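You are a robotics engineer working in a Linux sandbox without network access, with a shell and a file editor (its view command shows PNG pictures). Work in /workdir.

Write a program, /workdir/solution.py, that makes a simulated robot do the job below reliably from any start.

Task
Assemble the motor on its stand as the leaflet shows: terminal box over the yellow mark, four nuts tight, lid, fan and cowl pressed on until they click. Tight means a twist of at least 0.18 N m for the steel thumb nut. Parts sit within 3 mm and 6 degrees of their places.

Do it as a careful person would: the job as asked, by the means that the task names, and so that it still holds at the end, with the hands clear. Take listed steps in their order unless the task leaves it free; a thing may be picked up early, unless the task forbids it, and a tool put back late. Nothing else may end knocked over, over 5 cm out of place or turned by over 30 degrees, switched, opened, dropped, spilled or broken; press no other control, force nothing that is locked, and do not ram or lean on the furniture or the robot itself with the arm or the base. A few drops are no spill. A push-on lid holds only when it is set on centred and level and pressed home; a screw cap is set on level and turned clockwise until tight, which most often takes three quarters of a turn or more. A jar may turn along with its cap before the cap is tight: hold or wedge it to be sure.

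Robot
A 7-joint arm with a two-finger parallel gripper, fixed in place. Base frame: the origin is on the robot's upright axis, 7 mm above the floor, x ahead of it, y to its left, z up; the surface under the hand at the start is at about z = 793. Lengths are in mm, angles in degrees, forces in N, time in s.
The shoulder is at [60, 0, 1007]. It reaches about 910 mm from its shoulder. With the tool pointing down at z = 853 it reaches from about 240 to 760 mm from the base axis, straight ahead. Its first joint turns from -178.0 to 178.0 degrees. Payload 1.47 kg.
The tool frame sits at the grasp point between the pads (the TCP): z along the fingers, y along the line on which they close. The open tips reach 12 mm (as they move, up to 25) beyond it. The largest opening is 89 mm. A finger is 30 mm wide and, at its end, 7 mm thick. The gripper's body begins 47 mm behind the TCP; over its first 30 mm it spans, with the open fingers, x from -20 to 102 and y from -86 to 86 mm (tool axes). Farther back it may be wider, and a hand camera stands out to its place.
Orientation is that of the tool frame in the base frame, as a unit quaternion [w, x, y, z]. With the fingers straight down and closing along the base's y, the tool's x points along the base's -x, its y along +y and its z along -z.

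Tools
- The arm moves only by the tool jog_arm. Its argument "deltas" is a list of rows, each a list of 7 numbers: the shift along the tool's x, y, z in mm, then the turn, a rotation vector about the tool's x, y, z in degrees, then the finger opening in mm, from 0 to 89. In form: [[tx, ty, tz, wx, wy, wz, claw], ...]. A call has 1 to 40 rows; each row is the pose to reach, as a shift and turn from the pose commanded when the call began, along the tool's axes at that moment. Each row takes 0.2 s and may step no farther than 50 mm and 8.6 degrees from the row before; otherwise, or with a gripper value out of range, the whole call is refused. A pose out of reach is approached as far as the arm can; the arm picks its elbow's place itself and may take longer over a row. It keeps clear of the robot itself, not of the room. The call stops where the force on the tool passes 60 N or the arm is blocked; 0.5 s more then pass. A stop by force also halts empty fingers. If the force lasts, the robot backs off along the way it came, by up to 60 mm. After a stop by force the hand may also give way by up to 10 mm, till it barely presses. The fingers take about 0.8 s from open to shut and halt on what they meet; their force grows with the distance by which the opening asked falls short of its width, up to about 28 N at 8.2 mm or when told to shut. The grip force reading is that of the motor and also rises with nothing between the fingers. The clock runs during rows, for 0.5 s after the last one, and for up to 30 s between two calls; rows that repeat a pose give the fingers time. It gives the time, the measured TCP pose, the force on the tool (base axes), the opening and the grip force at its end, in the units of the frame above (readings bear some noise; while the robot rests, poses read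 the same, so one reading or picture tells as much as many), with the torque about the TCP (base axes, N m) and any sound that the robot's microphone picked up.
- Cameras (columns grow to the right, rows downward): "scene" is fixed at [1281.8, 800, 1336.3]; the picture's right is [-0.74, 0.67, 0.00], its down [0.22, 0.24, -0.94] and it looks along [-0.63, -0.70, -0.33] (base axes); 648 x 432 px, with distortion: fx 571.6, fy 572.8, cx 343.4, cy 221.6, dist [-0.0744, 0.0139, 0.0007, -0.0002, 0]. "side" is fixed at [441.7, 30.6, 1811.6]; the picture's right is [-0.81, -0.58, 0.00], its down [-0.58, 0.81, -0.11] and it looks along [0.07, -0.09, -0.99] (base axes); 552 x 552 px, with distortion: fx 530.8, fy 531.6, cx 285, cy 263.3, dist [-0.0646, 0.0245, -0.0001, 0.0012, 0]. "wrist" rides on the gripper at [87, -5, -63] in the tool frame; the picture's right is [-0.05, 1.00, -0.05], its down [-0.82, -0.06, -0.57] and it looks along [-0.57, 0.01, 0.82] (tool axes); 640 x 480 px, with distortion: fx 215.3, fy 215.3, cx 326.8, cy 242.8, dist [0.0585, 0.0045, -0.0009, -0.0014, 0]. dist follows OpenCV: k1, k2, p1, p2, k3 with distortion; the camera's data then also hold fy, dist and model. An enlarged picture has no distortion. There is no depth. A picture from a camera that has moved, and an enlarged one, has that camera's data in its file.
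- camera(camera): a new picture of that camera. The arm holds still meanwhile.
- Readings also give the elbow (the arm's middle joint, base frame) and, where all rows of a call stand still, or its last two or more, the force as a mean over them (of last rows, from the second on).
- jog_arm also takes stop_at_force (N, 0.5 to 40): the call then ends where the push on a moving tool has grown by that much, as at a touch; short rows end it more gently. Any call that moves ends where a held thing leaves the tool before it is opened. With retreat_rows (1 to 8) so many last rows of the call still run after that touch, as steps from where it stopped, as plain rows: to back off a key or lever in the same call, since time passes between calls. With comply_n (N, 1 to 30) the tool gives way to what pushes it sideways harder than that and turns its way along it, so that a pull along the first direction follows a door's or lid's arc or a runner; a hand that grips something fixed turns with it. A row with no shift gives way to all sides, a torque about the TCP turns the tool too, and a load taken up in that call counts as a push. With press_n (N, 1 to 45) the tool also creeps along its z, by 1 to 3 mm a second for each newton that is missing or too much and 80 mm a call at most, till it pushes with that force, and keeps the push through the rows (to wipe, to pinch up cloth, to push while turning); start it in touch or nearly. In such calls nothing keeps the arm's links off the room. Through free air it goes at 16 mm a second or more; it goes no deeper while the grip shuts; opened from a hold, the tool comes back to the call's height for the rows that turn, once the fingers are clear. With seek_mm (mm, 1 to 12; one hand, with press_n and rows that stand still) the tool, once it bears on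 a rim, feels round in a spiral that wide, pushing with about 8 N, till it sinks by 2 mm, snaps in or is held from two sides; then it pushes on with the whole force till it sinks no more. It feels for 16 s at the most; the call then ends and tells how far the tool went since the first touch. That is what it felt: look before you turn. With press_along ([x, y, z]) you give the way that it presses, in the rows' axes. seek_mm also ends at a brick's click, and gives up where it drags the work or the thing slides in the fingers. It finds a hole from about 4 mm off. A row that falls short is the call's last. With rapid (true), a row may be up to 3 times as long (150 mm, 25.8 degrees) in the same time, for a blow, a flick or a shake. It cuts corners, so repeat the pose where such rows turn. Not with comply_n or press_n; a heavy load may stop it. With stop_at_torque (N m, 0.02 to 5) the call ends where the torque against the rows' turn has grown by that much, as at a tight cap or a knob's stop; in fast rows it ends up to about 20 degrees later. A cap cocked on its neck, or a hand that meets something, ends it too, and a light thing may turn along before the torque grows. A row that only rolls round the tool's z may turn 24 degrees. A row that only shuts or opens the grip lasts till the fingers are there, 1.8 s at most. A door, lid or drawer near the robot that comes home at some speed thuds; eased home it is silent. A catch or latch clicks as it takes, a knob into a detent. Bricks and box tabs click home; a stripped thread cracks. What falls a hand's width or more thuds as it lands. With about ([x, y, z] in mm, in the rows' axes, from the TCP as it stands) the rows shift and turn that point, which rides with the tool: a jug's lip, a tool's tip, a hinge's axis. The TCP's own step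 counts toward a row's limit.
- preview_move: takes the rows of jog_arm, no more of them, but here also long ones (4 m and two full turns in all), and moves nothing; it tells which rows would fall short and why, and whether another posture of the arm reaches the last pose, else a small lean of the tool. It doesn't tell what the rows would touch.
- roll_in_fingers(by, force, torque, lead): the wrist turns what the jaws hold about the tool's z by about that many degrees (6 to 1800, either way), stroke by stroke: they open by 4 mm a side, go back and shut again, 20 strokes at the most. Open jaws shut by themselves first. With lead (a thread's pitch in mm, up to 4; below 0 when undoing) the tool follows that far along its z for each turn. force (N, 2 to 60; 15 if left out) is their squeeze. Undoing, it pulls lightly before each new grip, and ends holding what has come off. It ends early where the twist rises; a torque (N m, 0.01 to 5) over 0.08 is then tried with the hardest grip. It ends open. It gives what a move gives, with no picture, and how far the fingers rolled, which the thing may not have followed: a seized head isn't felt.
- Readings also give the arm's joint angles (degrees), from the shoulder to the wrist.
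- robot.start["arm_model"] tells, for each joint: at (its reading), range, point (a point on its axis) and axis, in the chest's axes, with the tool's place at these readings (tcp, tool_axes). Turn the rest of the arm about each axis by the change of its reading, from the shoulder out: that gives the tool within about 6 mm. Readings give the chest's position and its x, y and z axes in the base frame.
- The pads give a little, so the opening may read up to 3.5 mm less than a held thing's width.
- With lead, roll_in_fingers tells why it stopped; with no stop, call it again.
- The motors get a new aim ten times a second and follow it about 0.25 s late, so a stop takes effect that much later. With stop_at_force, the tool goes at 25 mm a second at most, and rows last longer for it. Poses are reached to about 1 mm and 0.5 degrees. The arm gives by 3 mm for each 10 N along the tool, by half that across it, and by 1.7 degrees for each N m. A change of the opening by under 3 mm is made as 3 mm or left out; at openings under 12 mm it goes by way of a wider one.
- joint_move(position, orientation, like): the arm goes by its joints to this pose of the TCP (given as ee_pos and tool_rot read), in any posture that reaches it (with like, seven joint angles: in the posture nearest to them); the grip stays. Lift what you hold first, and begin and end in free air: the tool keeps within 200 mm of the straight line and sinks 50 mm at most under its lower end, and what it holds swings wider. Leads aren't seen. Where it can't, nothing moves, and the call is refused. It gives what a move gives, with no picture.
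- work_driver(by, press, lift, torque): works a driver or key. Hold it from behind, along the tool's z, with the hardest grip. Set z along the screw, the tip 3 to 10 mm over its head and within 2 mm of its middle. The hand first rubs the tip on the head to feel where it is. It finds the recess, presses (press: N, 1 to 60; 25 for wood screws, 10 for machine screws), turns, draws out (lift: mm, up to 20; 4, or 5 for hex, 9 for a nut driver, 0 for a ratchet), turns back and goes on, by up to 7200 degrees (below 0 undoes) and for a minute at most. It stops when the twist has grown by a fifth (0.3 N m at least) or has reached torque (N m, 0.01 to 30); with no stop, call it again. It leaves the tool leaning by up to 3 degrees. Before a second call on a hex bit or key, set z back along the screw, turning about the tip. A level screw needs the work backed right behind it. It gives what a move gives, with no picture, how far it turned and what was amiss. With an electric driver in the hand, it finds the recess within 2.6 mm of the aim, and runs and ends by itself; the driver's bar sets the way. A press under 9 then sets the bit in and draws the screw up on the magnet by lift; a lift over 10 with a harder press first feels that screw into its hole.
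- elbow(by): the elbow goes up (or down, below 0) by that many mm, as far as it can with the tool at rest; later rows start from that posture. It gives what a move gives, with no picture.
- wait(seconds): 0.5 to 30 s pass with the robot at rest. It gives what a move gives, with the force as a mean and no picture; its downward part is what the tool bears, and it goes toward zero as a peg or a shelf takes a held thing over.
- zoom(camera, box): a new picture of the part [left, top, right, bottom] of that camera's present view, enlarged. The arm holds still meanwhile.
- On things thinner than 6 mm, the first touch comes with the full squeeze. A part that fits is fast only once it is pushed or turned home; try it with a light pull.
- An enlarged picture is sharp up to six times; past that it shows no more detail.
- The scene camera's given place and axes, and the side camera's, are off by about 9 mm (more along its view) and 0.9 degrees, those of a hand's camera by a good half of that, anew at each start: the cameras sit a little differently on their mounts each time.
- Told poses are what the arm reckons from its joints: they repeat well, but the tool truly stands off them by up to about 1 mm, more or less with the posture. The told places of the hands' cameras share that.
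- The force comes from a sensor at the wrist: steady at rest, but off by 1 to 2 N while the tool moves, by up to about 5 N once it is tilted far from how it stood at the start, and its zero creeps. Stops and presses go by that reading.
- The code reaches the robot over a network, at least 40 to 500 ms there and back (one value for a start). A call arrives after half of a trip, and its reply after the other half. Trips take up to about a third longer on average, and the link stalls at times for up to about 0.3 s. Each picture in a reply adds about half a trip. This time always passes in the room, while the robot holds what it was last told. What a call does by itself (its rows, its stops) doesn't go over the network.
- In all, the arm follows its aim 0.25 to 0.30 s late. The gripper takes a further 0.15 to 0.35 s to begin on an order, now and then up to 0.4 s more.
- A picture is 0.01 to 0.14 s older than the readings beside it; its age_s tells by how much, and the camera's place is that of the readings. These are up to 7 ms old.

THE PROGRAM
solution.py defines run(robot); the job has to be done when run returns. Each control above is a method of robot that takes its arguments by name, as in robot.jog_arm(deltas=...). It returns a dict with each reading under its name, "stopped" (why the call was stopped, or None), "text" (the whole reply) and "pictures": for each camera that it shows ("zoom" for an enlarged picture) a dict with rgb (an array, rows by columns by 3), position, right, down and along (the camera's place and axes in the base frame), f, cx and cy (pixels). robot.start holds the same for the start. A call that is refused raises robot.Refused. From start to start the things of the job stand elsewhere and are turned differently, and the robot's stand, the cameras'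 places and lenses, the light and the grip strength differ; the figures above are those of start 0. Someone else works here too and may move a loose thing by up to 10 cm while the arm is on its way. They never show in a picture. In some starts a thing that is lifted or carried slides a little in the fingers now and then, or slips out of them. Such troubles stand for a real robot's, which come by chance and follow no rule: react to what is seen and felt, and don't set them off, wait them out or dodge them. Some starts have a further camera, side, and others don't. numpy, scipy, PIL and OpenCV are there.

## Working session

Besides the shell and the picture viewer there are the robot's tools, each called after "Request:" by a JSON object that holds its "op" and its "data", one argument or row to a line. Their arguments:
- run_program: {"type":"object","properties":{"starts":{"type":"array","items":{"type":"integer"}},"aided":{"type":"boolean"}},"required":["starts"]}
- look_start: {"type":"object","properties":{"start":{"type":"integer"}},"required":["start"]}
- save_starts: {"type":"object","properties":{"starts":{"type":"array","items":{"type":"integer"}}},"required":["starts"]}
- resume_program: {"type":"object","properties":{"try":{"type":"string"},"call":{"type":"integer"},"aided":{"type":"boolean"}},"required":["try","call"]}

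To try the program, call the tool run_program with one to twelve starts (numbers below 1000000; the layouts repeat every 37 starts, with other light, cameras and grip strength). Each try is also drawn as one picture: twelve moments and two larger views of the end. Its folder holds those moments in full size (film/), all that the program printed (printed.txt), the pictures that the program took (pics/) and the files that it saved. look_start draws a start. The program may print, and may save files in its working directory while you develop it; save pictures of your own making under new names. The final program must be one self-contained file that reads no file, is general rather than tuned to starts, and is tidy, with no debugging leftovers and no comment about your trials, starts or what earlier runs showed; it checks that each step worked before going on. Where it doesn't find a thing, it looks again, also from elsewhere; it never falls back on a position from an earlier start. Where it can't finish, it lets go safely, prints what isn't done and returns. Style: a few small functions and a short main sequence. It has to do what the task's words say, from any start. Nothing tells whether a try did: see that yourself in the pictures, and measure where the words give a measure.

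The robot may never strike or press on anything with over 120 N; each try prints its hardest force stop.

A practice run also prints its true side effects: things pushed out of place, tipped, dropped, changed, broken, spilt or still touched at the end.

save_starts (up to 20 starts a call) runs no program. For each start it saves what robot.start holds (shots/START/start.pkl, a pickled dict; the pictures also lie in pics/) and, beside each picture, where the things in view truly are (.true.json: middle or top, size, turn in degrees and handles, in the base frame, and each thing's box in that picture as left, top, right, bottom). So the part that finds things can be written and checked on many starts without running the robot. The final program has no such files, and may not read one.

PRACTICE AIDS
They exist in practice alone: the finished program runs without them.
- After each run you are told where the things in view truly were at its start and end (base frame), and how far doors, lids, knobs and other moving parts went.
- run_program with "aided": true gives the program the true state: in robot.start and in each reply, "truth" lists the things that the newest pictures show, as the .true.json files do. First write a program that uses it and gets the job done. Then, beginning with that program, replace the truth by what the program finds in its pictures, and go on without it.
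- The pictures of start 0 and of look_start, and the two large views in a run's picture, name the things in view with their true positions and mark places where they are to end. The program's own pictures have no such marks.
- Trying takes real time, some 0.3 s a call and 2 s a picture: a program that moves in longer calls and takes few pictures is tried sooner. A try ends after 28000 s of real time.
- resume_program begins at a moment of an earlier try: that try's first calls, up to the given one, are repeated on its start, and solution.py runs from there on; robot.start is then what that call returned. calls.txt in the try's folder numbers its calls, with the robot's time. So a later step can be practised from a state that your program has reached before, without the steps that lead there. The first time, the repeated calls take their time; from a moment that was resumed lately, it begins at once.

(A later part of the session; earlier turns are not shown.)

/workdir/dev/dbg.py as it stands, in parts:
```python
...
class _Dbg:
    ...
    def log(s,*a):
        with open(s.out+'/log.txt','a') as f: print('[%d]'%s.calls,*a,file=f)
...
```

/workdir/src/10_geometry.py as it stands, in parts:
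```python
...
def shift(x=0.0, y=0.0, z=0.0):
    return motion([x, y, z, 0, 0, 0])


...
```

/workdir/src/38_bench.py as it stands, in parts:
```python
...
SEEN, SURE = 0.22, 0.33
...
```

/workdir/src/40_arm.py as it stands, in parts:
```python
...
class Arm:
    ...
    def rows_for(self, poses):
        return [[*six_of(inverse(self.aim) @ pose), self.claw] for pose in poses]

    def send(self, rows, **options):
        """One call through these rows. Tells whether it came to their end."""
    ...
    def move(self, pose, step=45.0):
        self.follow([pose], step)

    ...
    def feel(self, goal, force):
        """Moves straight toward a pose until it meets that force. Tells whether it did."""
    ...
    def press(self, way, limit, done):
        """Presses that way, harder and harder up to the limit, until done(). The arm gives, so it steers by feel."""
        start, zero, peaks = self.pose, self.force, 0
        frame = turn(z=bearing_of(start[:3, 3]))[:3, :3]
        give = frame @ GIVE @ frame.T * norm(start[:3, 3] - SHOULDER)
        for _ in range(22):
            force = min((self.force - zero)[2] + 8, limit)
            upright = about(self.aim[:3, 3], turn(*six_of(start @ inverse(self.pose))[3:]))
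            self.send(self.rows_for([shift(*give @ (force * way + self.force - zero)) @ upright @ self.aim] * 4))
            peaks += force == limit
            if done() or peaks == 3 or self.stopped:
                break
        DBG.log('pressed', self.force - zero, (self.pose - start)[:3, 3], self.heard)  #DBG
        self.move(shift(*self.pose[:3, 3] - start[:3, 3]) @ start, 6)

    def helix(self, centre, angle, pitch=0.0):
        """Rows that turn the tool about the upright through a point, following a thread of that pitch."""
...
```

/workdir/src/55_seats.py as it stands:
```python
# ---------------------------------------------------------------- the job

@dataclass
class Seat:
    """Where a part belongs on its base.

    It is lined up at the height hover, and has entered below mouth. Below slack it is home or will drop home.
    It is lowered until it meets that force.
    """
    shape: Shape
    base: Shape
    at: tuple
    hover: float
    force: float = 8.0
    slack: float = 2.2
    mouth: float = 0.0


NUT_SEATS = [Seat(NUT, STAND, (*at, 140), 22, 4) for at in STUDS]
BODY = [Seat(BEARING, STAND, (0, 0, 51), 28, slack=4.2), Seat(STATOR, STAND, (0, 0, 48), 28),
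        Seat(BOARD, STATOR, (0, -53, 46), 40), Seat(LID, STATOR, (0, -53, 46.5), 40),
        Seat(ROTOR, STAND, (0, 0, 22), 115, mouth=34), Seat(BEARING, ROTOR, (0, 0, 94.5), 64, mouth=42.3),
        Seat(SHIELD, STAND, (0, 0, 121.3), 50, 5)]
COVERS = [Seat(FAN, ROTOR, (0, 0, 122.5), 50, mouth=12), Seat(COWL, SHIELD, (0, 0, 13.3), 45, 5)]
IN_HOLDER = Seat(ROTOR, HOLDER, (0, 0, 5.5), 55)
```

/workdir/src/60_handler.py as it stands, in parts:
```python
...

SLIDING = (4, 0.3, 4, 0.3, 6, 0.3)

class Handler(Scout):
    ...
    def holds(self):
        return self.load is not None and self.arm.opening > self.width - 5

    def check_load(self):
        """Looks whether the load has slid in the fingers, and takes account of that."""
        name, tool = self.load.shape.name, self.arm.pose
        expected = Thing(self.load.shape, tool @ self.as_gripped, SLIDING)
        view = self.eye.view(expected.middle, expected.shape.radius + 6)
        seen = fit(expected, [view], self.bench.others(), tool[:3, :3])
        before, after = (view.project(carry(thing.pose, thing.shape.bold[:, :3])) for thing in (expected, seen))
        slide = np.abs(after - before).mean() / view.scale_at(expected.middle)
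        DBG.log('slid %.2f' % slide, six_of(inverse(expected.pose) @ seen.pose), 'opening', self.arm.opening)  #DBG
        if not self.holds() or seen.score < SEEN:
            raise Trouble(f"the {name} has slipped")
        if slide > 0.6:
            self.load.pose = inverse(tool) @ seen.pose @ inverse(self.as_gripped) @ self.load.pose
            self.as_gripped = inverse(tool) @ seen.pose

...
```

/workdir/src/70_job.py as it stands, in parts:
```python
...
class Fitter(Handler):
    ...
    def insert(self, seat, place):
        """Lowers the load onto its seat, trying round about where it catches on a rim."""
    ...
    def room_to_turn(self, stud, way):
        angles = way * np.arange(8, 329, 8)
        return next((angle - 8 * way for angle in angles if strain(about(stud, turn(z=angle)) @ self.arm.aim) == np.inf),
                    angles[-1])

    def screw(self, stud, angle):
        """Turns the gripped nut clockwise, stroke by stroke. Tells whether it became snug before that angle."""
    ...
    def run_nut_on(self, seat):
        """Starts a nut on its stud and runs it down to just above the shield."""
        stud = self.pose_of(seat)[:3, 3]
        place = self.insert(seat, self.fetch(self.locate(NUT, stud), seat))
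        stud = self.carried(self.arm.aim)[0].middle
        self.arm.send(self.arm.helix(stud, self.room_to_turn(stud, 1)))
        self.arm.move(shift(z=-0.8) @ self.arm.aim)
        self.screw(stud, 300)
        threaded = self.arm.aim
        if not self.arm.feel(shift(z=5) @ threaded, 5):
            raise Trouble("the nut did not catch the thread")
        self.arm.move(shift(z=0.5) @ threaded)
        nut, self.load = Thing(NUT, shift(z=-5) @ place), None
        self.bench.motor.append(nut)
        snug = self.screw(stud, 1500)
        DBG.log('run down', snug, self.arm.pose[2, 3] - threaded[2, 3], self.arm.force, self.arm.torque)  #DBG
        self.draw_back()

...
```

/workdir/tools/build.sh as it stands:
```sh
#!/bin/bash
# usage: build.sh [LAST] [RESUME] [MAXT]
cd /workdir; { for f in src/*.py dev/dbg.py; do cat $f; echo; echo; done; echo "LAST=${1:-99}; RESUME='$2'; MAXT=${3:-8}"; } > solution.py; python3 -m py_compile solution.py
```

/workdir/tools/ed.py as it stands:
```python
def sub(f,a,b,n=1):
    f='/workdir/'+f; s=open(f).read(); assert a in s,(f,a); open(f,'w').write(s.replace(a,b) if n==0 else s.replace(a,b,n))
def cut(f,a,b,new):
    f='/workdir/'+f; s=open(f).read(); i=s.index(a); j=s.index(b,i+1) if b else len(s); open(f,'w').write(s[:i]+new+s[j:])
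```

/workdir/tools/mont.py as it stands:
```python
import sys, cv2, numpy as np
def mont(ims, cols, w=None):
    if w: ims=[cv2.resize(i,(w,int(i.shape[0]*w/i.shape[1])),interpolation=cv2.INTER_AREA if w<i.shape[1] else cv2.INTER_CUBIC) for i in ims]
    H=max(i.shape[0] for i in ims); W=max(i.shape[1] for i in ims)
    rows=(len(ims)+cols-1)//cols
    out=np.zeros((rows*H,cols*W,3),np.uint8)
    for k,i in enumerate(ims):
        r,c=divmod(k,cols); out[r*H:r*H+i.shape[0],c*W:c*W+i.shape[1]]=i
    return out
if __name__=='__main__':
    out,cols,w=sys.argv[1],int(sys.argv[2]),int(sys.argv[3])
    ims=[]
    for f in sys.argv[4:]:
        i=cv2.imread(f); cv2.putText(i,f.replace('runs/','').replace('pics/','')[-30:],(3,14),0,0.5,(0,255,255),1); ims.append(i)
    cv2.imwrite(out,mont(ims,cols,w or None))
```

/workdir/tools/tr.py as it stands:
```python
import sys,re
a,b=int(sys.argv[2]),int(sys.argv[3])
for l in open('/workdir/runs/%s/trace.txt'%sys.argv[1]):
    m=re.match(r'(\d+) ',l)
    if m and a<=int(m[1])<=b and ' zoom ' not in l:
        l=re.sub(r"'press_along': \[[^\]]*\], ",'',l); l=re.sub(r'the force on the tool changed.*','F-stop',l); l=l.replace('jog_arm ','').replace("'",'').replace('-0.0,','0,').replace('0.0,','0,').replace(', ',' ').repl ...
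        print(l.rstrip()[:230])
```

```bash
cd /workdir && cat > tools/lg.sh <<'E'
#!/bin/bash
# lg.sh run from to [pattern to drop]
awk -v a=$2 -v b=$3 '{n=substr($1,2)+0; if(n>=a&&n<=b)print}' /workdir/runs/$1/log.txt | grep -v "${4:-bench}" | sed 's/  */ /g; s/\[ /[/g' | cut -c1-${W:-170}
E
chmod +x tools/lg.sh; tools/lg.sh 029_start26 0 234 "bench\|fit\|PLAN\|sits\|took\|base mov\|ends"; python3 tools/tr.py 029_start26 222 240 | cut -c1-170; tools/lg.sh 029_start0 35 41;  python3 tools/tr.py 029_start0 38 41; tools/lg.sh 029_start0 195 203; python3 tools/tr.py 029_start0 199 203; tools/lg.sh 029_start25 68 71; tools/lg.sh 029_start25 200 210
```

```text
[1] STEP 0 get_bearings [] sim 0 real 1
[33] STEP 1 clear_stand [] sim 51 real 151
[33] STEP 2 install ['ball bearing'] sim 51 real 151
[44] slid 0.54 [0.49 -0.19 -0.42 0.09 0.01 0. ] opening 30.0
[47] gap 2.7 [-0.3 -0.1 0.1] [-0.32 -0.11]
[50] STEP 3 install ['stator'] sim 111 real 193
[61] slid 0.54 [0.19 0.71 -0.05 0.59 0.01 -0.05] opening 70.8
[64] gap -0.0 [0.4 -0.4 -4. ] [0.09 0.55]
[67] STEP 4 install ['terminal board'] sim 146 real 224
[78] slid 0.20 [-0.08 0.8 -0.89 -0.16 -0.04 0.05] opening 28.0
[81] gap -0.0 [-0.2 -1.1 2.9] [-0.39 0.44]
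[84] STEP 5 install ['terminal box lid'] sim 181 real 254
[95] slid 0.22 [0.04 -0.24 0.05 0.36 0.02 0.01] opening 40.0
[98] gap 4.8 [0.1 -0.5 0.8] [0.33 0.35]
[100] gap 5.1 [0. -0.2 0.1] [0.01 0.29]
[102] gap 4.5 [-0.2 0.2 -0.2] [0.27 0.09]
[104] gap 5.8 [-0.4 -0.3 0.2] [-0.69 1.23]
[106] gap 1.0 [0.2 0.7 6. ] [-0. -0.36]
[119] ! jog_arm {'heard': 'snap'}
[119] pressed [-8.64 -2.01 34.88] [0. 0. -1.7] snap
[121] STEP 6 install ['rotor'] sim 256 real 330
[137] slid 0.33 [-0.09 0.39 -0.06 0.15 -0.16 0. ] opening 37.2
[140] gap 0.6 [-2.4 -3.8 2.1] [-0.36 -0.06]
[162] slid 0.51 [-0.06 0.77 -0.54 0.41 0.27 0. ] opening 9.6
[165] gap 0.1 [-0.9 -0.3 0.8] [0.07 0.9 ]
[168] STEP 7 install ['ball bearing'] sim 356 real 419
[179] slid 0.43 [-0.39 -0.18 -0.04 -0.02 -0.12 0. ] opening 29.6
[182] gap 40.7 [-0.1 -0.1 0.5] [0.38 0.7 ]
[193] pressed [2.04 3.63 23.68] [-1.5 -4.1 -41.4] None
[197] STEP 8 install ['end shield'] sim 406 real 492
[208] slid 0.20 [0.01 -0.07 0.21 -0.09 0. -0.1 ] opening 66.0
[211] gap 12.4 [-0.4 -0.3 -1. ] [0.17 0.03]
[213] gap 2.0 [-0.7 -0.8 0. ] [0.17 -0.37]
[216] STEP 9 run_nut_on ['thumb nut'] sim 443 real 531
[227] slid 0.34 [-0.1 0.01 -0.33 -0.43 0.43 0. ] opening 24.0
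[230] gap 1.7 [-0.7 -0.2 -0.1] [0.13 -0.29]
[234] TROUBLE step 9 call 234: the nut did not catch the thread <run_nut_on> 
222 {force: 7 n: 25 d: [0 0 48.0 0 0 0 31.7]} -> 458.1 [349.4 231.1 828.2] F [-0.6 0 0.1] [0.02 -0.06 0.01] o 31.6 0.0 [54 -5 -16 148 -2 36 -4] {}
223 {n: 3 d: [0 0 0 0 0 0 0.0]} -> 459.7 [349.4 231.1 828.3] F [-0.77 -0.12 0.32] [0.04 -0.08 0.01] o 24.0 24.0 [54 -5 -16 148 -2 36 -4] {}
225 {n: 5 d: [0 0 -22.0 0 0 0 0.0]} -> 461.8 [349.6 230.8 850.6] F [-0.3 -0.2 -0.1] [0.04 -0.01 0.01] o 24.0 23.9 [54 -8 -16 147 -4 41 -4] {}
226 {n: 14 d: [143.0 -170.4 -140.4 0 0.3 -12.4 0.0]} -> 465.2 [330.6 452.5 990.7] F [-0.2 0.6 -0.1] [-0.06 -0.01 0.01] o 24.0 24.0 [62 10 -3 101 1 69 2] {}
229 {n: 2 d: [0.3 0.1 0 0 0 -0.1 0.0]} -> 466.8 [330.6 452.4 990.6] F [-0.2 0.2 -0.1] [-0.01 0 0.01] o 24.0 24.3 [62 10 -3 101 1 69 2] {}
230 {force: 4 n: 13 d: [-0.1 0 24.5 0 0 0 0.0]} -> 470.1 [330.9 452.4 970.0] F [-0.7 -0.2 -0.1] [-0.02 -0.01 0.01] o 24.0 24.0 [62 11 -3 103 1 66 2] {stopped in row 13: "
231 {n: 7 d: [0 0 0 0 0 -160 0.0]} -> 472.1 [331.0 452.7 970.4] F [-0.6 0.5 -0.2] [-0.05 -0.06 0.01] o 24.0 24.1 [47 11 13 103 -3 66 -156] {}
232 {n: 2 d: [0 0 0.8 0 0 0 0.0]} -> 473.1 [331.2 452.5 970.3] F [-0.3 0.4 -0.1] [-0.04 -0.02 0.01] o 24.0 23.8 [47 11 13 103 -3 66 -156] {}
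233 {torque: 0.08 n: 14 d: [0 0 0.8 0 0 300 0.0]} -> 476.6 [330.7 452.6 969.7] F [-0.7 -0.1 -0.4] [0.04 -0.06 0.01] o 24.0 24.2 [71 11 -12 104 2 66 140] {}
234 {force: 5 n: 3 d: [0 0 -5.0 0 0 0 0.0]} -> 477.8 [330.8 452.9 974.1] F [-0.3 0.1 -0.4] [0 -0.01 0.0] o 24.0 23.9 [71 11 -12 103 2 66 140] {}
235 {force: 20 n: 16 d: [-0.1 -0.1 -30 0 0 0 0.0]} -> 481.7 [331.0 452.6 1004.5] F [-0.5 0.4 -0.3] [-0.04 -0.04 0.01] o 24.0 23.8 [70 10 -12 99 2 71 140] {}
236 {n: 30 d: [113.2 -46.0 134.8 0 0 -143.7 0.0]} -> 488.6 [391.1 347.5 869.0] F [-0.13 0.01 -0.33] [0.02 0.04 0.01] o 24.0 24.0 [49 9 -3 123 1 48 -15] {}
237 {force: 3 n: 22 d: [-0.2 0 43.0 0 0 0 0.0]} -> 493.9 [391.6 347.0 828.1] F [-0.6 -0.2 0.4] [0.04 -0.05 0.01] o 24.0 23.8 [53 13 -7 125 2 41 -17] {stopped in row 22: "
238 {n: 3 d: [0 0 0 0 0 0 32.0]} -> 495.6 [391.7 347.1 828.2] F [-0.51 -0.16 0.08] [0.04 -0.07 0.0] o 32.0 0.0 [53 13 -7 125 2 41 -17] {}
239 {n: 5 d: [0 0 -55.0 0 0 0 32.0]} -> 497.2 [391.7 347.3 883.2] F [-0.2 0 -0.1] [0.02 0 0.0] o 32.0 0.0 [53 8 -7 122 1 50 -16] {}
240 {n: 10 d: [-53.6 -11.5 -138.9 -2.0 14.7 14.8 89.0]} -> 500.7 [354.5 305.1 1021.7] F [-0.67 -0.2 0.52] [0.04 -0.02 -0.01] o 88.4 0.0 [51 -22 -4 134 -2 53 1] {}
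[35] sits? ball bearing [34.68 -120.59 -51.04] tilt 0.0 yaw -0.0 score 0.82
[35] PLAN seat on stand ball bearing w 30 tilt 0 cost 1.0 r494 att [-0. 0. -5.] bend 41 -> r551 att [-0. -0. 17.] bend 53
[37] fit003 ball bearing [552.87 -34.16 792.8 ] yaw 6.1 tilt 0.0 score 0.84 see
[40] TROUBLE step 2 call 40: the fingers missed the ball bearing <install put_on fetch pick_up take> 
[41] STEP 2 install ['ball bearing'] sim 101 real 181
38 {n: 2 d: [-0.3 0.3 0 0 0 0 38.0]} -> 92.6 [553.3 -34.3 869.2] F [-0.2 -0.5 0.0] [0.06 -0.03 0.0] o 37.7 0.1 [-1 11 -4 120 1 48 4] {}
39 {force: 7 n: 25 d: [0 0 48.0 0 0 0 38.0]} -> 98.2 [553.1 -35.1 820.8] F [0 -0.2 0.1] [0.02 0 0.01] o 37.7 0.1 [-1 16 -3 122 1 41 4] {}
40 {n: 3 d: [0 0 0 0 0 0 0.0]} -> 100.1 [553.1 -35.1 820.8] F [0.03 -0.16 0.15] [0 0.01 0.01] o 0.0 22.3 [-1 16 -3 122 1 41 4] {}
41 {n: 5 d: [0 0 -55.0 0 0 0 0.0]} -> 101.9 [552.9 -34.6 876.5] F [0.1 -0.4 0.0] [0.04 0.02 0.0] o 0.0 22.0 [-1 11 -4 120 1 49 4] {}
[196] sits? ball bearing [57.38 -109.03 -116.46] tilt 0.0 yaw -0.0 score 0.81
[196] PLAN seat on rotor ball bearing w 30 tilt 0 cost 3.1 r622 att [-0. -0. 35.] bend 54 -> r551 att [-0. -0. 32.] bend 62
[198] fit051 ball bearing [618.21 -274.51 792.88] yaw -6.1 tilt 0.0 score 0.85 see
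[202] fit052 ball bearing [617.89 -274.37 792.88] yaw -6.1 tilt 0.0 score 0.82 take
[202] fit053 ball bearing [618.05 -274.34 793.01] yaw -6.1 tilt 0.3 score 0.82 take
[202] took ball bearing opening 30.0 off [-0.88 -0.26 0.45 -0.01 0.11 -0.17]
[203] ! jog_arm {'stopped in row 5': 'the held thing left the tool; the commanded pose is now the measured one'}
[203] TROUBLE step 7 call 203: a part slipped out of the fingers <install put_on fetch pick_up rise follow send> , -160.0]
[203] END
199 {n: 2 d: [-0.8 0.8 0 0 0 0 38.0]} -> 419.6 [618.4 -274.6 869.2] F [0 -0.4 0.2] [0.04 -0.01 0.0] o 37.7 0.1 [-25 35 -2 85 1 60 -36] {}
200 {force: 7 n: 25 d: [0 0 48.0 0 0 0 38.0]} -> 425.2 [618.8 -274.5 821.2] F [-0.2 -0.2 0.0] [0.02 -0.04 0.0] o 37.7 0.0 [-25 38 -2 87 1 54 -36] {}
201 {n: 3 d: [0 0 0 0 0 0 0.0]} -> 427.1 [618.8 -274.5 821.2] F [-0.31 -0.27 0.03] [0.02 -0.05 0.01] o 30.0 28.2 [-25 38 -2 87 1 54 -36] {}
203 {n: 5 d: [0 0 -22.0 0 0 0 0.0]} -> 429.2 [619.1 -274.4 843.4] F [0.6 -0.1 0.1] [0.01 0.07 -0.01] o 0.0 22.5 [-25 37 -2 86 1 57 -36] {stopped in row 5: the held thing left the tool; the commanded pose is now the measured one}
[69] sits? terminal board [64.51 -199.71 -94.02] tilt 0.0 yaw 78.6 score 0.78
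[69] PLAN seat on stator terminal board w 28 tilt 0 cost 5.1 r317 att [-0. 0. -58.] bend 37 -> r453 att [-0. -0. 21.] bend 55
[71] fit015 terminal board [332.74 168.5 798.14] yaw 64.9 tilt 0.0 score 0.00 see
[71] TROUBLE step 4 call 71: the terminal board has been moved <install put_on fetch pick_up take reach_for> 
[201] sits? end shield [151.62 -105.49 -121.51] tilt 0.0 yaw -3.2 score 0.66
[201] PLAN seat on stand end shield w 66 tilt 0 cost 0.8 r487 att [-0. -0. 37.] bend 41 -> r506 att [-0. -0. 18.] bend 61
[203] fit051 end shield [452.79 288.52 797.95] yaw 72.8 tilt 0.0 score 0.61 see
[207] fit052 end shield [451.97 288.87 797.95] yaw 72.9 tilt 0.0 score 0.53 take
[207] fit053 end shield [451.95 288.76 797.78] yaw 72.9 tilt 0.0 score 0.52 take
[207] took end shield opening 66.0 off [1.03 0.06 -0.04 -0.2 0.28 -0.17]
[210] fit054 end shield [330.46 426.59 962.69] yaw 76.0 tilt 2.6 score 0.10 check_load
[210] slid 4.86 [-1.41 0.06 -6.29 0.09 2.44 0.07] opening 64.9
[210] TROUBLE step 8 call 210: the end shield has slipped <install put_on insert line_up check_load> 
[210] END
```

```bash
cd /workdir && rm -f tmp/a.jpg; tools/lg.sh 029_start0 41 50 "bench"| head -5; tools/lg.sh 029_start25 72 78 | head -4;  python3 tools/mont.py tmp/a.jpg 3 420 runs/029_start25/fit/*_c{71,207,210}.jpg runs/029_start0/fit/*_c{37,45,202}.jpg
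```

```text
[41] STEP 2 install ['ball bearing'] sim 101 real 181
[45] sits? ball bearing [-61.41 -114.48 -51.02] tilt 0.0 yaw 0.0 score 0.80
[45] PLAN seat on stand ball bearing w 30 tilt 0 cost 1.0 r590 att [-0. 0. -35.] bend 50 -> r551 att [-0. -0. 17.] bend 53
[47] fit004 ball bearing [648.66 -38.38 792.83] yaw 6.1 tilt 0.0 score 0.86 see
[72] STEP 4 install ['terminal board'] sim 177 real 244
[76] sits? terminal board [-14.19 -157.02 -93.99] tilt 0.0 yaw 63.2 score 0.77
[76] PLAN seat on stator terminal board w 28 tilt 0 cost 5.3 r307 att [0. 0. -89.] bend 37 -> r453 att [-0. -0. 21.] bend 55
[78] fit016 terminal board [266.88 228.23 798.17] yaw 49.1 tilt 0.0 score 0.63 see[ WARN:0@0.019] global loadsave.cpp:275 findDecoder imread_('runs/029_start0/fit/*_c45.jpg'): can't open/read file: check file path/integrity
Traceback (most recent call last):
  File "/workdir/tools/mont.py", line 15, in <module>
    cv2.imwrite(out,mont(ims,cols,w or None))
                    ~~~~^^^^^^^^^^^^^^^^^^^^
  File "/workdir/tools/mont.py", line 3, in mont
    if w: ims=[cv2.resize(i,(w,int(i.shape[0]*w/i.shape[1])),interpolation=cv2.INTER_AREA if w<i.shape[1] else cv2.INTER_CUBIC) for i in ims]
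                                   ^^^^^^^
AttributeError: 'NoneType' object has no attribute 'shape'
```

View /workdir/tmp/a.jpg

```text
The path /workdir/tmp/a.jpg does not exist. Please provide a valid path.
```

```bash
cd /workdir && rm -f tmp/a.jpg; python3 tools/mont.py tmp/a.jpg 2 560 runs/029_start25/fit/*53*_c207.jpg runs/029_start25/fit/*_c210.jpg; python3 tools/tr.py 029_start25 205 210
```

```text
205 {force: 7 n: 25 d: [0 0 48.0 0 0 0 74.0]} -> 474.4 [451.5 287.9 825.1] F [-0.2 -0.3 0.1] [0.05 -0.01 -0.02] o 74.1 0.1 [54 16 -18 124 7 42 -42] {}
206 {n: 3 d: [0 0 0 0 0 0 0.0]} -> 477.2 [451.6 287.9 825.4] F [-0.13 -0.25 0.24] [0.04 -0.01 -0.02] o 66.0 27.6 [54 16 -18 124 7 42 -42] {}
208 {n: 5 d: [0 0 -22.0 0 0 0 0.0]} -> 479.7 [451.6 288.1 846.7] F [-0.1 -0.1 -0.8] [0.02 -0.01 -0.02] o 66.0 27.6 [54 13 -18 123 6 45 -41] {}
209 {n: 12 d: [96.3 -157.4 -149.5 0.2 -0.3 -3.1 0.0]} -> 483.0 [330.7 427.1 996.6] F [-0.3 -0.1 -0.8] [0.02 -0.04 -0.02] o 64.9 25.1 [64 6 -7 104 1 70 -19] {}
```

View /workdir/tmp/a.jpg

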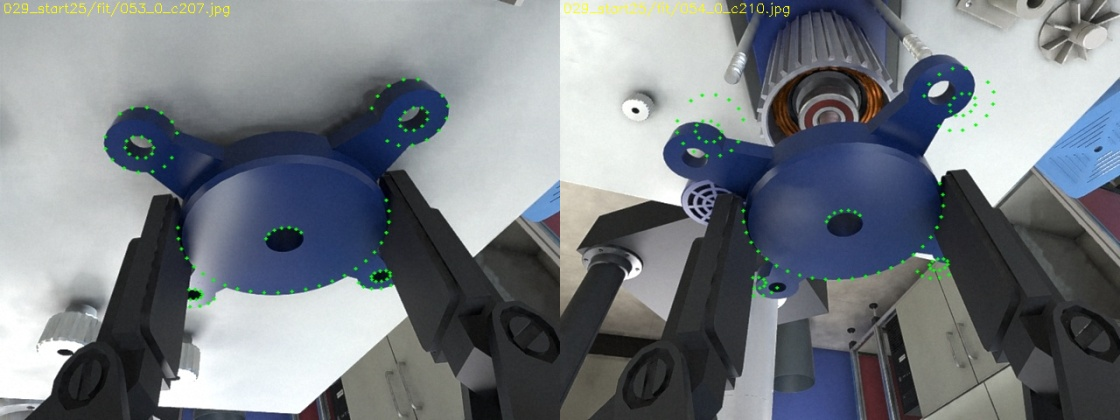

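```bash
cd /workdir && cat > tmp/e.py <<'E'
import sys; sys.path.insert(0,'/workdir/tools')
from ed import *
A='src/40_arm.py'; S='src/20_shapes.py'; J='src/70_job.py'; H='src/60_handler.py'; T='src/55_seats.py'
sub(A,'''            self.send(self.rows_for([shift(*give @ (force * way + self.force - zero)) @ upright @ self.aim] * 4))''','''            step = give @ (force * way + self.force - zero) - (self.pose - start)[:3, 3] * [0.8, 0.8, 0]
            self.send(self.rows_for([shift(*step) @ upright @ self.aim] * 4))''')
sub(H,'SLIDING = (4, 0.3, 4, 0.3, 6, 0.3)','SLIDING = (3, 0.3, 3, 0.3, 4, 3)')
sub(H,'if not self.holds() or seen.score < SEEN:','if not self.holds() or seen.score < SEEN or slide > 2:')
cut(J,'        self.arm.send(self.arm.helix(stud, self.room_to_turn(stud, 1)))\n        self.arm.move(shift(z=-0.8)','        threaded =','''        self.arm.move(shift(z=-3.5) @ self.arm.aim)
        self.arm.send(self.arm.helix(stud, self.room_to_turn(stud, 1)))
        self.screw(stud, 290)
''')
sub(J,'        threaded = self.arm.aim\n','        threaded = shift(z=self.arm.pose[2, 3] - self.arm.aim[2, 3]) @ self.arm.aim\n        self.arm.move(threaded)\n')
sub(J,'feel(shift(z=5) @ threaded, 5)','feel(shift(z=6) @ threaded, 3)')
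sub(J,'self.arm.move(shift(z=0.5) @ threaded)','self.arm.move(threaded)')
E
python3 tmp/e.py; tools/build.sh 99 /workdir/runs/029_start26/st09_c216.pkl 1
```

```text
(no output)
```

Request:
{"op": "resume_program", "data": {
  "try": "029_start26",
  "call": 216
}}

```text
start 26: the program ran to its end; ended at 938 s after 252 calls; force stops 0; side effects: mo nut2 is still touched; picture: runs/030_start26/film.png
truly, at the start (base frame, mm): ball bearing middle [108.0, 545.0, 799.0], turned 82.0 degrees; ball bearing middle [165.0, 368.0, 799.0], turned -6.0 degrees; stator middle [-16.0, 533.0, 835.0], turned 1.0 degrees; rotor middle [98.0, 474.0, 813.0], turned 45.0 degrees; end shield middle [327.0, 313.0, 804.0], turned -41.0 degrees; terminal board middle [86.0, 379.0, 806.0], turned 108.0 degrees; steel thumb nut middle [129.0, 587.0, 803.0], turned -64.0 degrees; steel thumb nut middle [145.0, 407.0, 803.0], turned 131.0 degrees; steel thumb nut middle [54.0, 649.0, 803.0], turned 25.0 degrees; steel thumb nut middle [350.0, 232.0, 803.0], turned 104.0 degrees; terminal box lid middle [425.0, 355.0, 808.0], turned -157.0 degrees; cooling fan middle [252.0, 227.0, 807.0], turned -16.0 degrees; fan cowl middle [513.0, 429.0, 815.0], turned -167.0 degrees; motor stand middle [295.0, 491.0, 867.0], turned -92.0 degrees
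truly, at the end (base frame, mm): ball bearing middle [296.0, 491.0, 850.0], turned 86.0 degrees; ball bearing middle [296.0, 491.0, 916.0], turned 36.0 degrees; stator middle [279.0, 491.0, 883.0], turned -93.0 degrees; rotor middle [296.0, 491.0, 886.0], turned 179.0 degrees; end shield middle [296.0, 490.0, 925.0], turned -3.0 degrees; terminal board middle [243.0, 493.0, 900.0], turned 88.0 degrees; steel thumb nut middle [334.0, 526.0, 938.0], turned -101.0 degrees; steel thumb nut middle [257.0, 456.0, 938.0], turned -78.0 degrees; steel thumb nut middle [260.0, 529.0, 937.0], turned 119.0 degrees; steel thumb nut middle [331.0, 453.0, 937.0], turned 19.0 degrees; terminal box lid middle [242.0, 493.0, 902.0], turned -93.0 degrees; cooling fan middle [252.0, 227.0, 807.0], turned -16.0 degrees; fan cowl middle [513.0, 429.0, 815.0], turned -167.0 degrees; motor stand middle [295.0, 491.0, 867.0], turned -92.0 degrees; leaflet middle [546.0, 666.0, 928.0], turned -50.0 degrees; dusting brush middle [159.0, 902.0, 803.0], turned -174.0 degrees
TROUBLE step 13 call 252: a nut does not get tight <tighten_nuts <genexpr> tighten>
steps 13 sim 937 real 1176
```

```bash
cd /workdir && W=400 tools/lg.sh 030_start26 0 260 "bench\|fit\|sits\|took\|base mov\|ends"; python3 tools/tr.py 030_start26 14 42 | cut -c1-150; python3 tools/tr.py 030_start26 175 215 | cut -c1-150
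```

```text
[1] STEP 9 run_nut_on ['thumb nut'] sim 0 real 340
[3] PLAN seat on stand thumb nut w 23.7 tilt 0 cost 0.2 r371 att [-0. -0. 6.] bend 36 -> r527 att [-0. 0. -2.] bend 65
[12] slid 0.36 [-0.64 -0.33 -0.23 -0.22 0.15 -0.02] opening 24.0
[15] gap -0.1 [-0.9 0.4 0.6] [0.03 -0.33]
[16] MISS [-0.23 0.3 -3.5 0.26 -0. -0.19]
[41] run down False -4.600000000000023 [-3.3 -0.5 0.3] [-0.06 -0.02 0.03]
[43] STEP 10 run_nut_on ['thumb nut'] sim 540 real 465
[45] PLAN seat on stand thumb nut w 23.7 tilt 0 cost 0.2 r648 att [-0. -0. 1.] bend 59 -> r565 att [-0. -0. 3.] bend 68
[54] slid 0.43 [-0.19 0.27 -0.23 0.03 0. -0.01] opening 24.0
[57] gap -0.0 [-0.6 0.3 0.1] [-0.13 -0.09]
[58] MISS [-0.13 -0.05 -3.5 0.17 -0.06 0.01]
[83] run down False -3.8999999999999773 [-1.5 -0.2 0.2] [0.03 0.03 0.01]
[85] STEP 11 run_nut_on ['thumb nut'] sim 638 real 595
[87] PLAN seat on stand thumb nut w 23.7 tilt 0 cost 0.0 r590 att [-0. -0. 7.] bend 51 -> r592 att [-0. 0. -20.] bend 70
[96] slid 0.25 [0.22 0.1 0.08 0.32 0.02 0.01] opening 24.0
[99] gap -0.2 [-0.6 0. 0.2] [-0.14 0.15]
[100] MISS [0.05 -0.16 -3.5 0.09 -0.05 -0.22]
[125] run down False -3.5 [-3.1 0.9 0.1] [0.04 -0.05 0.05]
[127] STEP 12 run_nut_on ['thumb nut'] sim 735 real 756
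[129] PLAN seat on stand thumb nut w 23.7 tilt 0 cost 0.0 r415 att [-0. -0. 5.] bend 37 -> r496 att [-0. 0. -24.] bend 64
[138] slid 0.19 [0.02 -0.26 -0.3 -0.76 0. 0. ] opening 23.2
[141] gap 2.4 [-0.9 -0.7 -0.3] [-0.18 0.31]
[143] gap 0.3 [-2.5 -1. -0.7] [-0.69 -0.4 ]
[144] MISS [0.27 -0.18 -5.4 0.06 -0.14 -0.09]
[169] run down False -3.300000000000068 [-1.9 2. 0.3] [0.04 -0.03 0.07]
[171] STEP 13 tighten_nuts [] sim 834 real 957
[185] ! jog_arm {'stopped in row 12': 'the torque grew by the amount asked; the commanded pose is now the measured one'}
[198] twists [0.03 0.02 0.01 0.13 0.13 0.13 0.13 0.14 0.17 0.15 0.17 0.21 0.21 0.21 0.25 0.23] [-0.1 0.6 -0.3]
[210] ! jog_arm {'stopped in row 8': 'the torque grew by the amount asked; the commanded pose is now the measured one'}
[252] twists [0.04 0.05 0.04 0.07 0.09 0.06 0.08 0.07 0.13 0.12 0.07 0.08 0.09 0.13 0.09 0.08 0.08 0.07 0.08 0.08 0.1 0.08 0.08 0.09 0.14 0.09 0.09 0.11 0.1 0.1 0.1 0.09 0.1 0.09 0.09 0.09 0.11 0.12 0.12
 0.11 0.12 0.11 0.12 0.13 0.13] [2.5 1.4 -0.2]
[252] TROUBLE step 13 call 252: a nut does not get tight <tighten_nuts <genexpr> tighten> 
[252] END
14 {n: 2 d: [0.1 0 0 0 0 -0.2 0.0]} -> 467.2 [331.4 452.6 989.6] F [-0.9 -0.3 -0.4] [0.06 -0.1 0.01] o 24.0 23.8 [62 10 -3 100 1 69 1] {}
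15 {force: 4 n: 13 d: [0 0 24.5 0 0 0 0.0]} -> 470.5 [330.9 452.6 967.7] F [-0.9 0.4 0.6] [-0.08 -0.08 0.02] o 24.0 24.1 [66 11 -8 103 2 66 0] {stoppe
16 {n: 2 d: [0 0 3.5 0 0 0 0.0]} -> 471.5 [330.9 452.6 967.7] F [-1.7 -1.6 5.1] [-0.09 -0.02 0.01] o 24.0 23.7 [66 11 -8 103 2 66 0] {}
17 {n: 7 d: [0 0 0 0 0 -160 0.0]} -> 473.5 [331.9 453.3 965.4] F [-0.1 0 2.1] [0.16 0.02 -0.26] o 23.6 23.1 [50 11 9 103 -2 66 -157] {}
18 {torque: 0.08 n: 13 d: [0 0 0.8 0 0 290 0.0]} -> 478.4 [330.5 453.7 964.7] F [-2.0 2.0 3.1] [-0.02 -0.05 0.03] o 23.6 24.4 [75 12 -17 104 4 65 129]
19 {n: 2 d: [0 0 -1.3 0 0 0 0.0]} -> 479.4 [330.5 453.7 964.7] F [-1.9 2.6 1.8] [-0.02 -0.04 0.02] o 23.6 24.0 [75 12 -17 104 4 65 129] {}
20 {force: 3 n: 3 d: [0 0 -6.0 0 0 0 0.0]} -> 480.5 [330.4 453.7 964.7] F [0.1 3.6 0.9] [0.05 -0.01 0.03] o 23.6 23.9 [74 12 -17 104 4 65 129] {stoppe
21 {n: 2 d: [0 0 0 0 0 0 0.0]} -> 481.6 [330.5 453.7 964.7] F [-1.27 2.74 1.57] [0.06 -0.07 0.01] o 23.6 23.7 [74 12 -17 104 4 65 129] {}
22 {n: 3 d: [0 0 0 0 0 0 31.6]} -> 483.2 [331.8 452.9 964.6] F [-0.79 0.53 0.48] [0.02 -0.05 0.0] o 31.6 0.0 [74 12 -17 103 4 66 129] {}
23 {n: 13 d: [0 0 0 0 0 -296.0 31.6]} -> 486.4 [331.0 452.9 965.3] F [-0.7 0.2 0.2] [0 -0.08 0.01] o 31.6 0.1 [50 11 10 104 -2 65 -163] {}
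24 {n: 3 d: [0 0 0 0 0 0 0.0]} -> 488.3 [331.1 452.7 965.1] F [-0.52 -0.25 0.05] [0.01 -0.04 0.01] o 24.0 23.9 [50 11 10 104 -2 65 -163] {}
25 {torque: 0.08 n: 14 d: [0 0 0.9 0 0 312.0 0.0]} -> 492.9 [331.1 452.9 964.2] F [-1.9 -1.0 0.4] [0.06 -0.07 0.02] o 24.0 23.6 [74 12 -16 104 4 65 14
26 {n: 3 d: [0 0 0 0 0 0 32.0]} -> 494.5 [331.0 452.9 964.2] F [-0.62 -0.08 0.3] [-0.01 -0.01 0.0] o 32.0 0.1 [74 12 -16 104 4 65 145] {}
27 {n: 14 d: [0 0 0 0 0 -312.0 32.0]} -> 498.0 [331.2 452.7 963.7] F [-0.5 -0.1 0.5] [0.03 -0.03 0.01] o 32.0 0.1 [48 12 12 104 -3 65 -163] {}
28 {n: 3 d: [0 0 0 0 0 0 0.0]} -> 499.8 [331.3 452.9 964.0] F [-0.44 0.08 0.15] [0.01 -0.03 0.0] o 23.2 23.9 [48 11 12 104 -3 65 -163] {}
29 {torque: 0.08 n: 14 d: [0 0 0.9 0 0 312.0 0.0]} -> 504.3 [330.7 453.1 962.8] F [-1.6 1.1 -0.1] [-0.05 0.09 0.02] o 23.2 24.0 [74 12 -16 104 4 65 14
30 {n: 3 d: [0 0 0 0 0 0 31.2]} -> 505.9 [331.1 452.9 962.9] F [-1.14 0.28 -0.14] [-0.02 -0.07 0.0] o 31.6 0.0 [73 12 -16 104 4 65 145] {}
31 {n: 14 d: [0 0 0 0 0 -312.0 31.2]} -> 509.3 [331.9 452.7 962.8] F [-0.5 -0.1 0.5] [0.03 -0.04 0.0] o 31.6 0.0 [52 12 8 103 -2 65 -164] {}
32 {n: 3 d: [0 0 0 0 0 0 0.0]} -> 511.0 [330.8 452.5 963.0] F [-0.27 0.17 0.58] [0.07 0.04 0.01] o 24.0 24.4 [52 11 8 104 -2 65 -163] {}
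33 {torque: 0.08 n: 14 d: [0 0 0.9 0 0 312.0 0.0]} -> 516.0 [330.7 452.5 962.1] F [-3.1 -2.1 0.5] [0.08 0.01 0.03] o 24.0 23.7 [72 12 -15 104 3 65 146
34 {n: 3 d: [0 0 0 0 0 0 32.0]} -> 517.6 [331.7 452.5 962.1] F [-0.89 -0.6 0.2] [0.03 0.02 0.01] o 32.0 0.1 [72 12 -15 104 3 65 145] {}
35 {n: 14 d: [0 0 0 0 0 -312.0 32.0]} -> 521.1 [331.5 453.0 962.2] F [-0.2 -0.3 0.2] [0.07 0 0.01] o 32.0 0.1 [51 12 9 104 -2 65 -163] {}
36 {n: 3 d: [0 0 0 0 0 0 0.0]} -> 522.9 [331.4 453.0 962.2] F [-0.53 0.23 0.21] [0.07 0 0.01] o 23.6 24.0 [51 12 9 104 -2 65 -163] {}
37 {torque: 0.08 n: 14 d: [0 0 0.9 0 0 312.0 0.0]} -> 526.8 [330.7 453.4 961.3] F [-0.6 3.2 0.2] [-0.04 0.02 0.03] o 23.6 23.6 [72 12 -14 104 3 65 146
38 {n: 3 d: [0 0 0 0 0 0 31.6]} -> 528.4 [330.7 452.2 961.2] F [-0.21 0.58 0.09] [0.02 0.05 0.01] o 31.6 0.0 [72 12 -14 104 3 65 145] {}
39 {n: 14 d: [0 0 0 0 0 -312.0 31.6]} -> 531.8 [330.8 452.9 960.9] F [-0.9 0.2 0.1] [0 -0.08 0.01] o 31.6 0.0 [51 11 9 104 -2 65 -164] {}
40 {n: 3 d: [0 0 0 0 0 0 0.0]} -> 533.7 [331.3 452.9 960.9] F [-0.74 0.4 -0.1] [0.07 -0.08 0.01] o 23.6 23.6 [51 11 9 104 -2 65 -163] {}
41 {torque: 0.08 n: 11 d: [0 0 0.7 0 0 252.0 0.0]} -> 537.3 [330.1 452.9 960.1] F [-3.3 -0.5 0.3] [-0.06 -0.02 0.03] o 23.6 23.8 [68 12 -10 104 2 65 8
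42 {n: 3 d: [0 0 0 0 0 0 31.6]} -> 538.7 [331.5 452.9 960.7] F [-0.93 -0.08 0.18] [-0.04 -0.03 0.0] o 31.6 0.0 [68 12 -10 104 2 65 86] {}
175 {n: 2 d: [-0.5 0.1 0 0 0 0 31.7]} -> 844.8 [331.1 452.4 1011.2] F [-0.4 0.1 0.0] [0 -0.03 0.05] o 31.6 0.1 [38 10 24 98 -4 72 -70] {}
176 {force: 7 n: 25 d: [0 0 48.0 0 0 0 31.7]} -> 850.4 [331.5 451.8 962.5] F [-0.5 -0.2 0.2] [0.06 -0.05 0.04] o 31.6 0.1 [37 12 24 104 -5 65 -70] {}
177 {n: 3 d: [0 0 0 0 0 0 0.0]} -> 852.0 [331.4 451.8 963.6] F [-0.66 -0.26 0.15] [0.05 -0.08 0.04] o 24.0 24.1 [37 12 24 104 -5 65 -70] {}
178 {n: 1 d: [0 0 0 0 0 2.5 0.0]} -> 852.9 [331.4 451.8 963.6] F [-0.3 0.1 0.0] [-0.02 -0.03 0.07] o 24.0 24.5 [38 12 23 104 -5 65 -68] {}
179 {n: 1 d: [0 0 0 0 0 2.5 0.0]} -> 853.7 [331.3 451.8 963.6] F [-0.3 0.2 0.1] [-0.04 -0.04 0.06] o 24.0 23.6 [38 12 23 104 -5 65 -65] {}
180 {n: 1 d: [0 0 0 0 0 2.5 0.0]} -> 854.5 [331.3 451.7 963.6] F [-0.4 -0.3 0.1] [0.04 -0.04 0.05] o 24.0 23.8 [38 12 23 104 -5 65 -63] {}
181 {torque: 0.08 n: 10 d: [0 0 0.6 0 0 208.0 0.0]} -> 857.5 [331.0 453.1 962.9] F [-3.0 1.0 2.1] [-0.02 -0.04 0.06] o 24.0 23.4 [53 11 7 104 -1 65 14
182 {n: 3 d: [0 0 0 0 0 0 32.0]} -> 859.2 [331.7 452.4 962.8] F [-0.81 0.32 0.22] [0.01 -0.02 0.04] o 32.0 0.0 [52 11 7 104 -1 65 143] {}
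183 {n: 14 d: [0 0 0 0 0 -304.0 32.0]} -> 862.6 [331.2 452.1 962.6] F [-0.5 -0.1 -0.6] [0.03 -0.04 0.04] o 32.0 0.0 [30 13 32 104 -7 65 -157] {}
184 {n: 3 d: [0 0 0 0 0 0 0.0]} -> 864.4 [331.1 452.5 962.3] F [-0.92 1.1 -0.29] [-0.01 -0.01 0.06] o 23.6 23.7 [30 13 32 104 -7 65 -157] {}
185 {torque: 0.08 n: 14 d: [0 0 0.8 0 0 304.0 0.0]} -> 867.4 [330.7 452.3 961.6] F [-1.3 0.2 -0.4] [-0.03 -0.03 -0.03] o 23.6 23.9 [47 12 13 104 -3 65
186 {n: 1 d: [0 0 0 0 0 2.5 0.0]} -> 868.2 [330.7 452.3 961.6] F [-0.7 -0.1 -0.3] [0.03 -0.06 0.17] o 23.6 24.0 [47 12 13 104 -3 65 64] {}
187 {n: 1 d: [0 0 0 0 0 2.5 0.0]} -> 869.0 [330.7 452.3 961.6] F [-0.5 0.4 0.2] [-0.05 -0.05 0.17] o 23.6 23.7 [47 12 13 104 -3 65 66] {}
188 {n: 1 d: [0 0 0 0 0 2.5 0.0]} -> 869.9 [330.8 452.3 961.6] F [-0.2 0.5 0.0] [-0.06 -0.02 0.17] o 23.6 23.8 [47 12 13 104 -3 65 69] {}
189 {n: 1 d: [0 0 0 0 0 2.5 0.0]} -> 870.7 [330.8 452.3 961.6] F [-0.2 0.2 -0.1] [-0.02 -0.02 0.17] o 23.6 23.3 [47 12 13 104 -2 65 71] {}
190 {n: 1 d: [0 0 0 0 0 2.5 0.0]} -> 871.5 [330.8 452.3 961.6] F [-0.2 0.1 0.1] [0 -0.03 0.18] o 23.6 24.0 [48 12 12 104 -2 65 73] {}
191 {n: 1 d: [0 0 0 0 0 2.5 0.0]} -> 872.4 [330.8 452.3 961.6] F [0.2 -0.3 -0.1] [0.05 0.04 0.21] o 23.6 23.7 [48 11 12 104 -2 65 76] {}
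192 {n: 1 d: [0 0 0 0 0 2.5 0.0]} -> 873.2 [330.8 452.3 961.6] F [-0.5 -0.3 0.1] [0.06 -0.04 0.19] o 23.6 23.9 [48 11 12 104 -2 65 78] {}
193 {n: 1 d: [0 0 0 0 0 2.5 0.0]} -> 874.0 [330.8 452.3 961.6] F [-0.5 0.2 -0.1] [-0.01 -0.05 0.21] o 23.6 23.6 [48 11 12 104 -2 65 80] {}
194 {n: 1 d: [0 0 0 0 0 2.5 0.0]} -> 874.8 [330.8 452.3 961.6] F [-0.3 -0.1 0.0] [0.04 -0.02 0.25] o 23.6 23.8 [48 11 12 104 -2 65 83] {}
195 {n: 1 d: [0 0 0 0 0 2.5 0.0]} -> 875.6 [330.8 452.3 961.6] F [-0.6 -0.1 0.5] [0.02 -0.07 0.25] o 23.6 24.3 [48 11 12 104 -2 65 86] {}
196 {n: 1 d: [0 0 0 0 0 2.5 0.0]} -> 876.5 [330.8 452.3 961.6] F [0.2 -0.1 0.1] [0.02 0.04 0.25] o 23.6 23.6 [48 11 11 104 -2 65 88] {}
197 {n: 1 d: [0 0 0 0 0 2.5 0.0]} -> 877.3 [330.8 452.3 961.6] F [0.3 0.4 -0.4] [-0.04 0.02 0.29] o 23.6 24.4 [49 11 11 104 -2 65 90] {}
198 {n: 1 d: [0 0 0 0 0 2.5 0.0]} -> 878.1 [330.8 452.3 961.6] F [-0.1 0.6 -0.3] [-0.09 -0.01 0.27] o 23.6 24.0 [49 11 11 104 -2 65 93] {}
199 {n: 3 d: [0 0 0 0 0 0 31.6]} -> 879.8 [330.8 452.3 961.6] F [-0.35 0.22 -0.08] [-0.01 -0.03 0.04] o 31.6 0.2 [49 11 11 104 -2 65 94] {}
200 {n: 5 d: [0 0 -55.0 0 0 0 31.6]} -> 881.4 [330.9 452.4 1016.8] F [-0.4 0 0.3] [0.01 -0.04 0.04] o 31.6 0.0 [49 10 11 97 -2 73 93] {}
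201 {n: 26 d: [-97.4 -24.5 5.9 -0.2 0.2 -159.5 31.7]} -> 887.5 [262.8 525.9 1010.9] F [0 0.1 -0.6] [-0.02 0.03 0.04] o 31.6 0.1 [43 20 31 88 -10 76 -5
202 {n: 3 d: [4.0 -0.4 0 0 0 -6.4 31.7]} -> 888.7 [259.9 529.2 1011.1] F [-0.4 0.27 0.21] [-0.05 -0.04 0.04] o 31.6 0.1 [43 20 32 87 -11 76 -57] {}
204 {n: 2 d: [-0.5 0.2 0 0 0 0 31.7]} -> 890.0 [259.9 529.0 1011.1] F [-0.1 0.8 0.3] [-0.1 0.01 0.04] o 31.6 0.0 [43 20 32 87 -11 76 -57] {}
205 {force: 7 n: 24 d: [0 0 48.0 0 0 0 31.7]} -> 895.4 [260.2 528.5 963.3] F [-0.6 0.6 0.2] [-0.07 -0.06 0.04] o 31.6 0.0 [43 21 32 94 -12 69 -56] {}
206 {n: 3 d: [0 0 0 0 0 0 0.0]} -> 897.0 [260.4 528.7 963.3] F [0.02 0.98 0.07] [-0.04 0 0.04] o 24.0 24.4 [43 21 32 94 -12 69 -56] {}
207 {n: 1 d: [0 0 0 0 0 2.5 0.0]} -> 897.9 [260.4 528.7 963.2] F [-0.3 0.3 -0.2] [-0.01 -0.07 0.08] o 24.0 23.8 [43 21 31 94 -12 68 -54] {}
208 {n: 1 d: [0 0 0 0 0 2.5 0.0]} -> 898.7 [260.4 528.7 963.2] F [0 0.4 0.0] [-0.06 0 0.09] o 24.0 23.8 [43 21 31 94 -12 68 -51] {}
209 {n: 1 d: [0 0 0 0 0 2.5 0.0]} -> 899.5 [260.4 528.7 963.2] F [0.2 0.4 0.1] [-0.06 0.03 0.08] o 24.0 23.7 [44 21 31 94 -11 68 -49] {}
210 {torque: 0.08 n: 9 d: [0 0 0.6 0 0 200 0.0]} -> 902.8 [260.1 529.0 962.8] F [0.1 0.2 0.6] [-0.01 0.07 -0.03] o 24.0 23.8 [59 19 12 94 -4 68 94] {s
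211 {n: 1 d: [0 0 0 0 0 2.5 0.0]} -> 903.6 [260.1 529.0 962.8] F [-0.3 0 -0.2] [0 -0.02 0.11] o 24.0 23.4 [59 19 12 94 -4 68 96] {}
212 {n: 1 d: [0 0 0 0 0 2.5 0.0]} -> 904.4 [260.1 529.0 962.8] F [-0.4 0.1 0.0] [-0.01 -0.04 0.13] o 24.0 24.1 [59 19 12 94 -4 68 98] {}
213 {n: 1 d: [0 0 0 0 0 2.5 0.0]} -> 905.3 [260.1 529.0 962.8] F [-0.4 0.5 0.3] [-0.05 -0.03 0.1] o 24.0 24.2 [60 19 11 94 -4 68 101] {}
214 {n: 1 d: [0 0 0 0 0 2.5 0.0]} -> 906.1 [260.1 529.0 962.8] F [-0.1 0.6 0.3] [-0.07 0 0.12] o 24.0 23.6 [60 19 11 94 -4 68 104] {}
215 {n: 1 d: [0 0 0 0 0 2.5 0.0]} -> 906.9 [260.1 529.1 962.5] F [-0.3 -0.2 -0.3] [0.04 -0.02 0.11] o 24.0 24.0 [60 19 11 94 -4 68 106] {}
```

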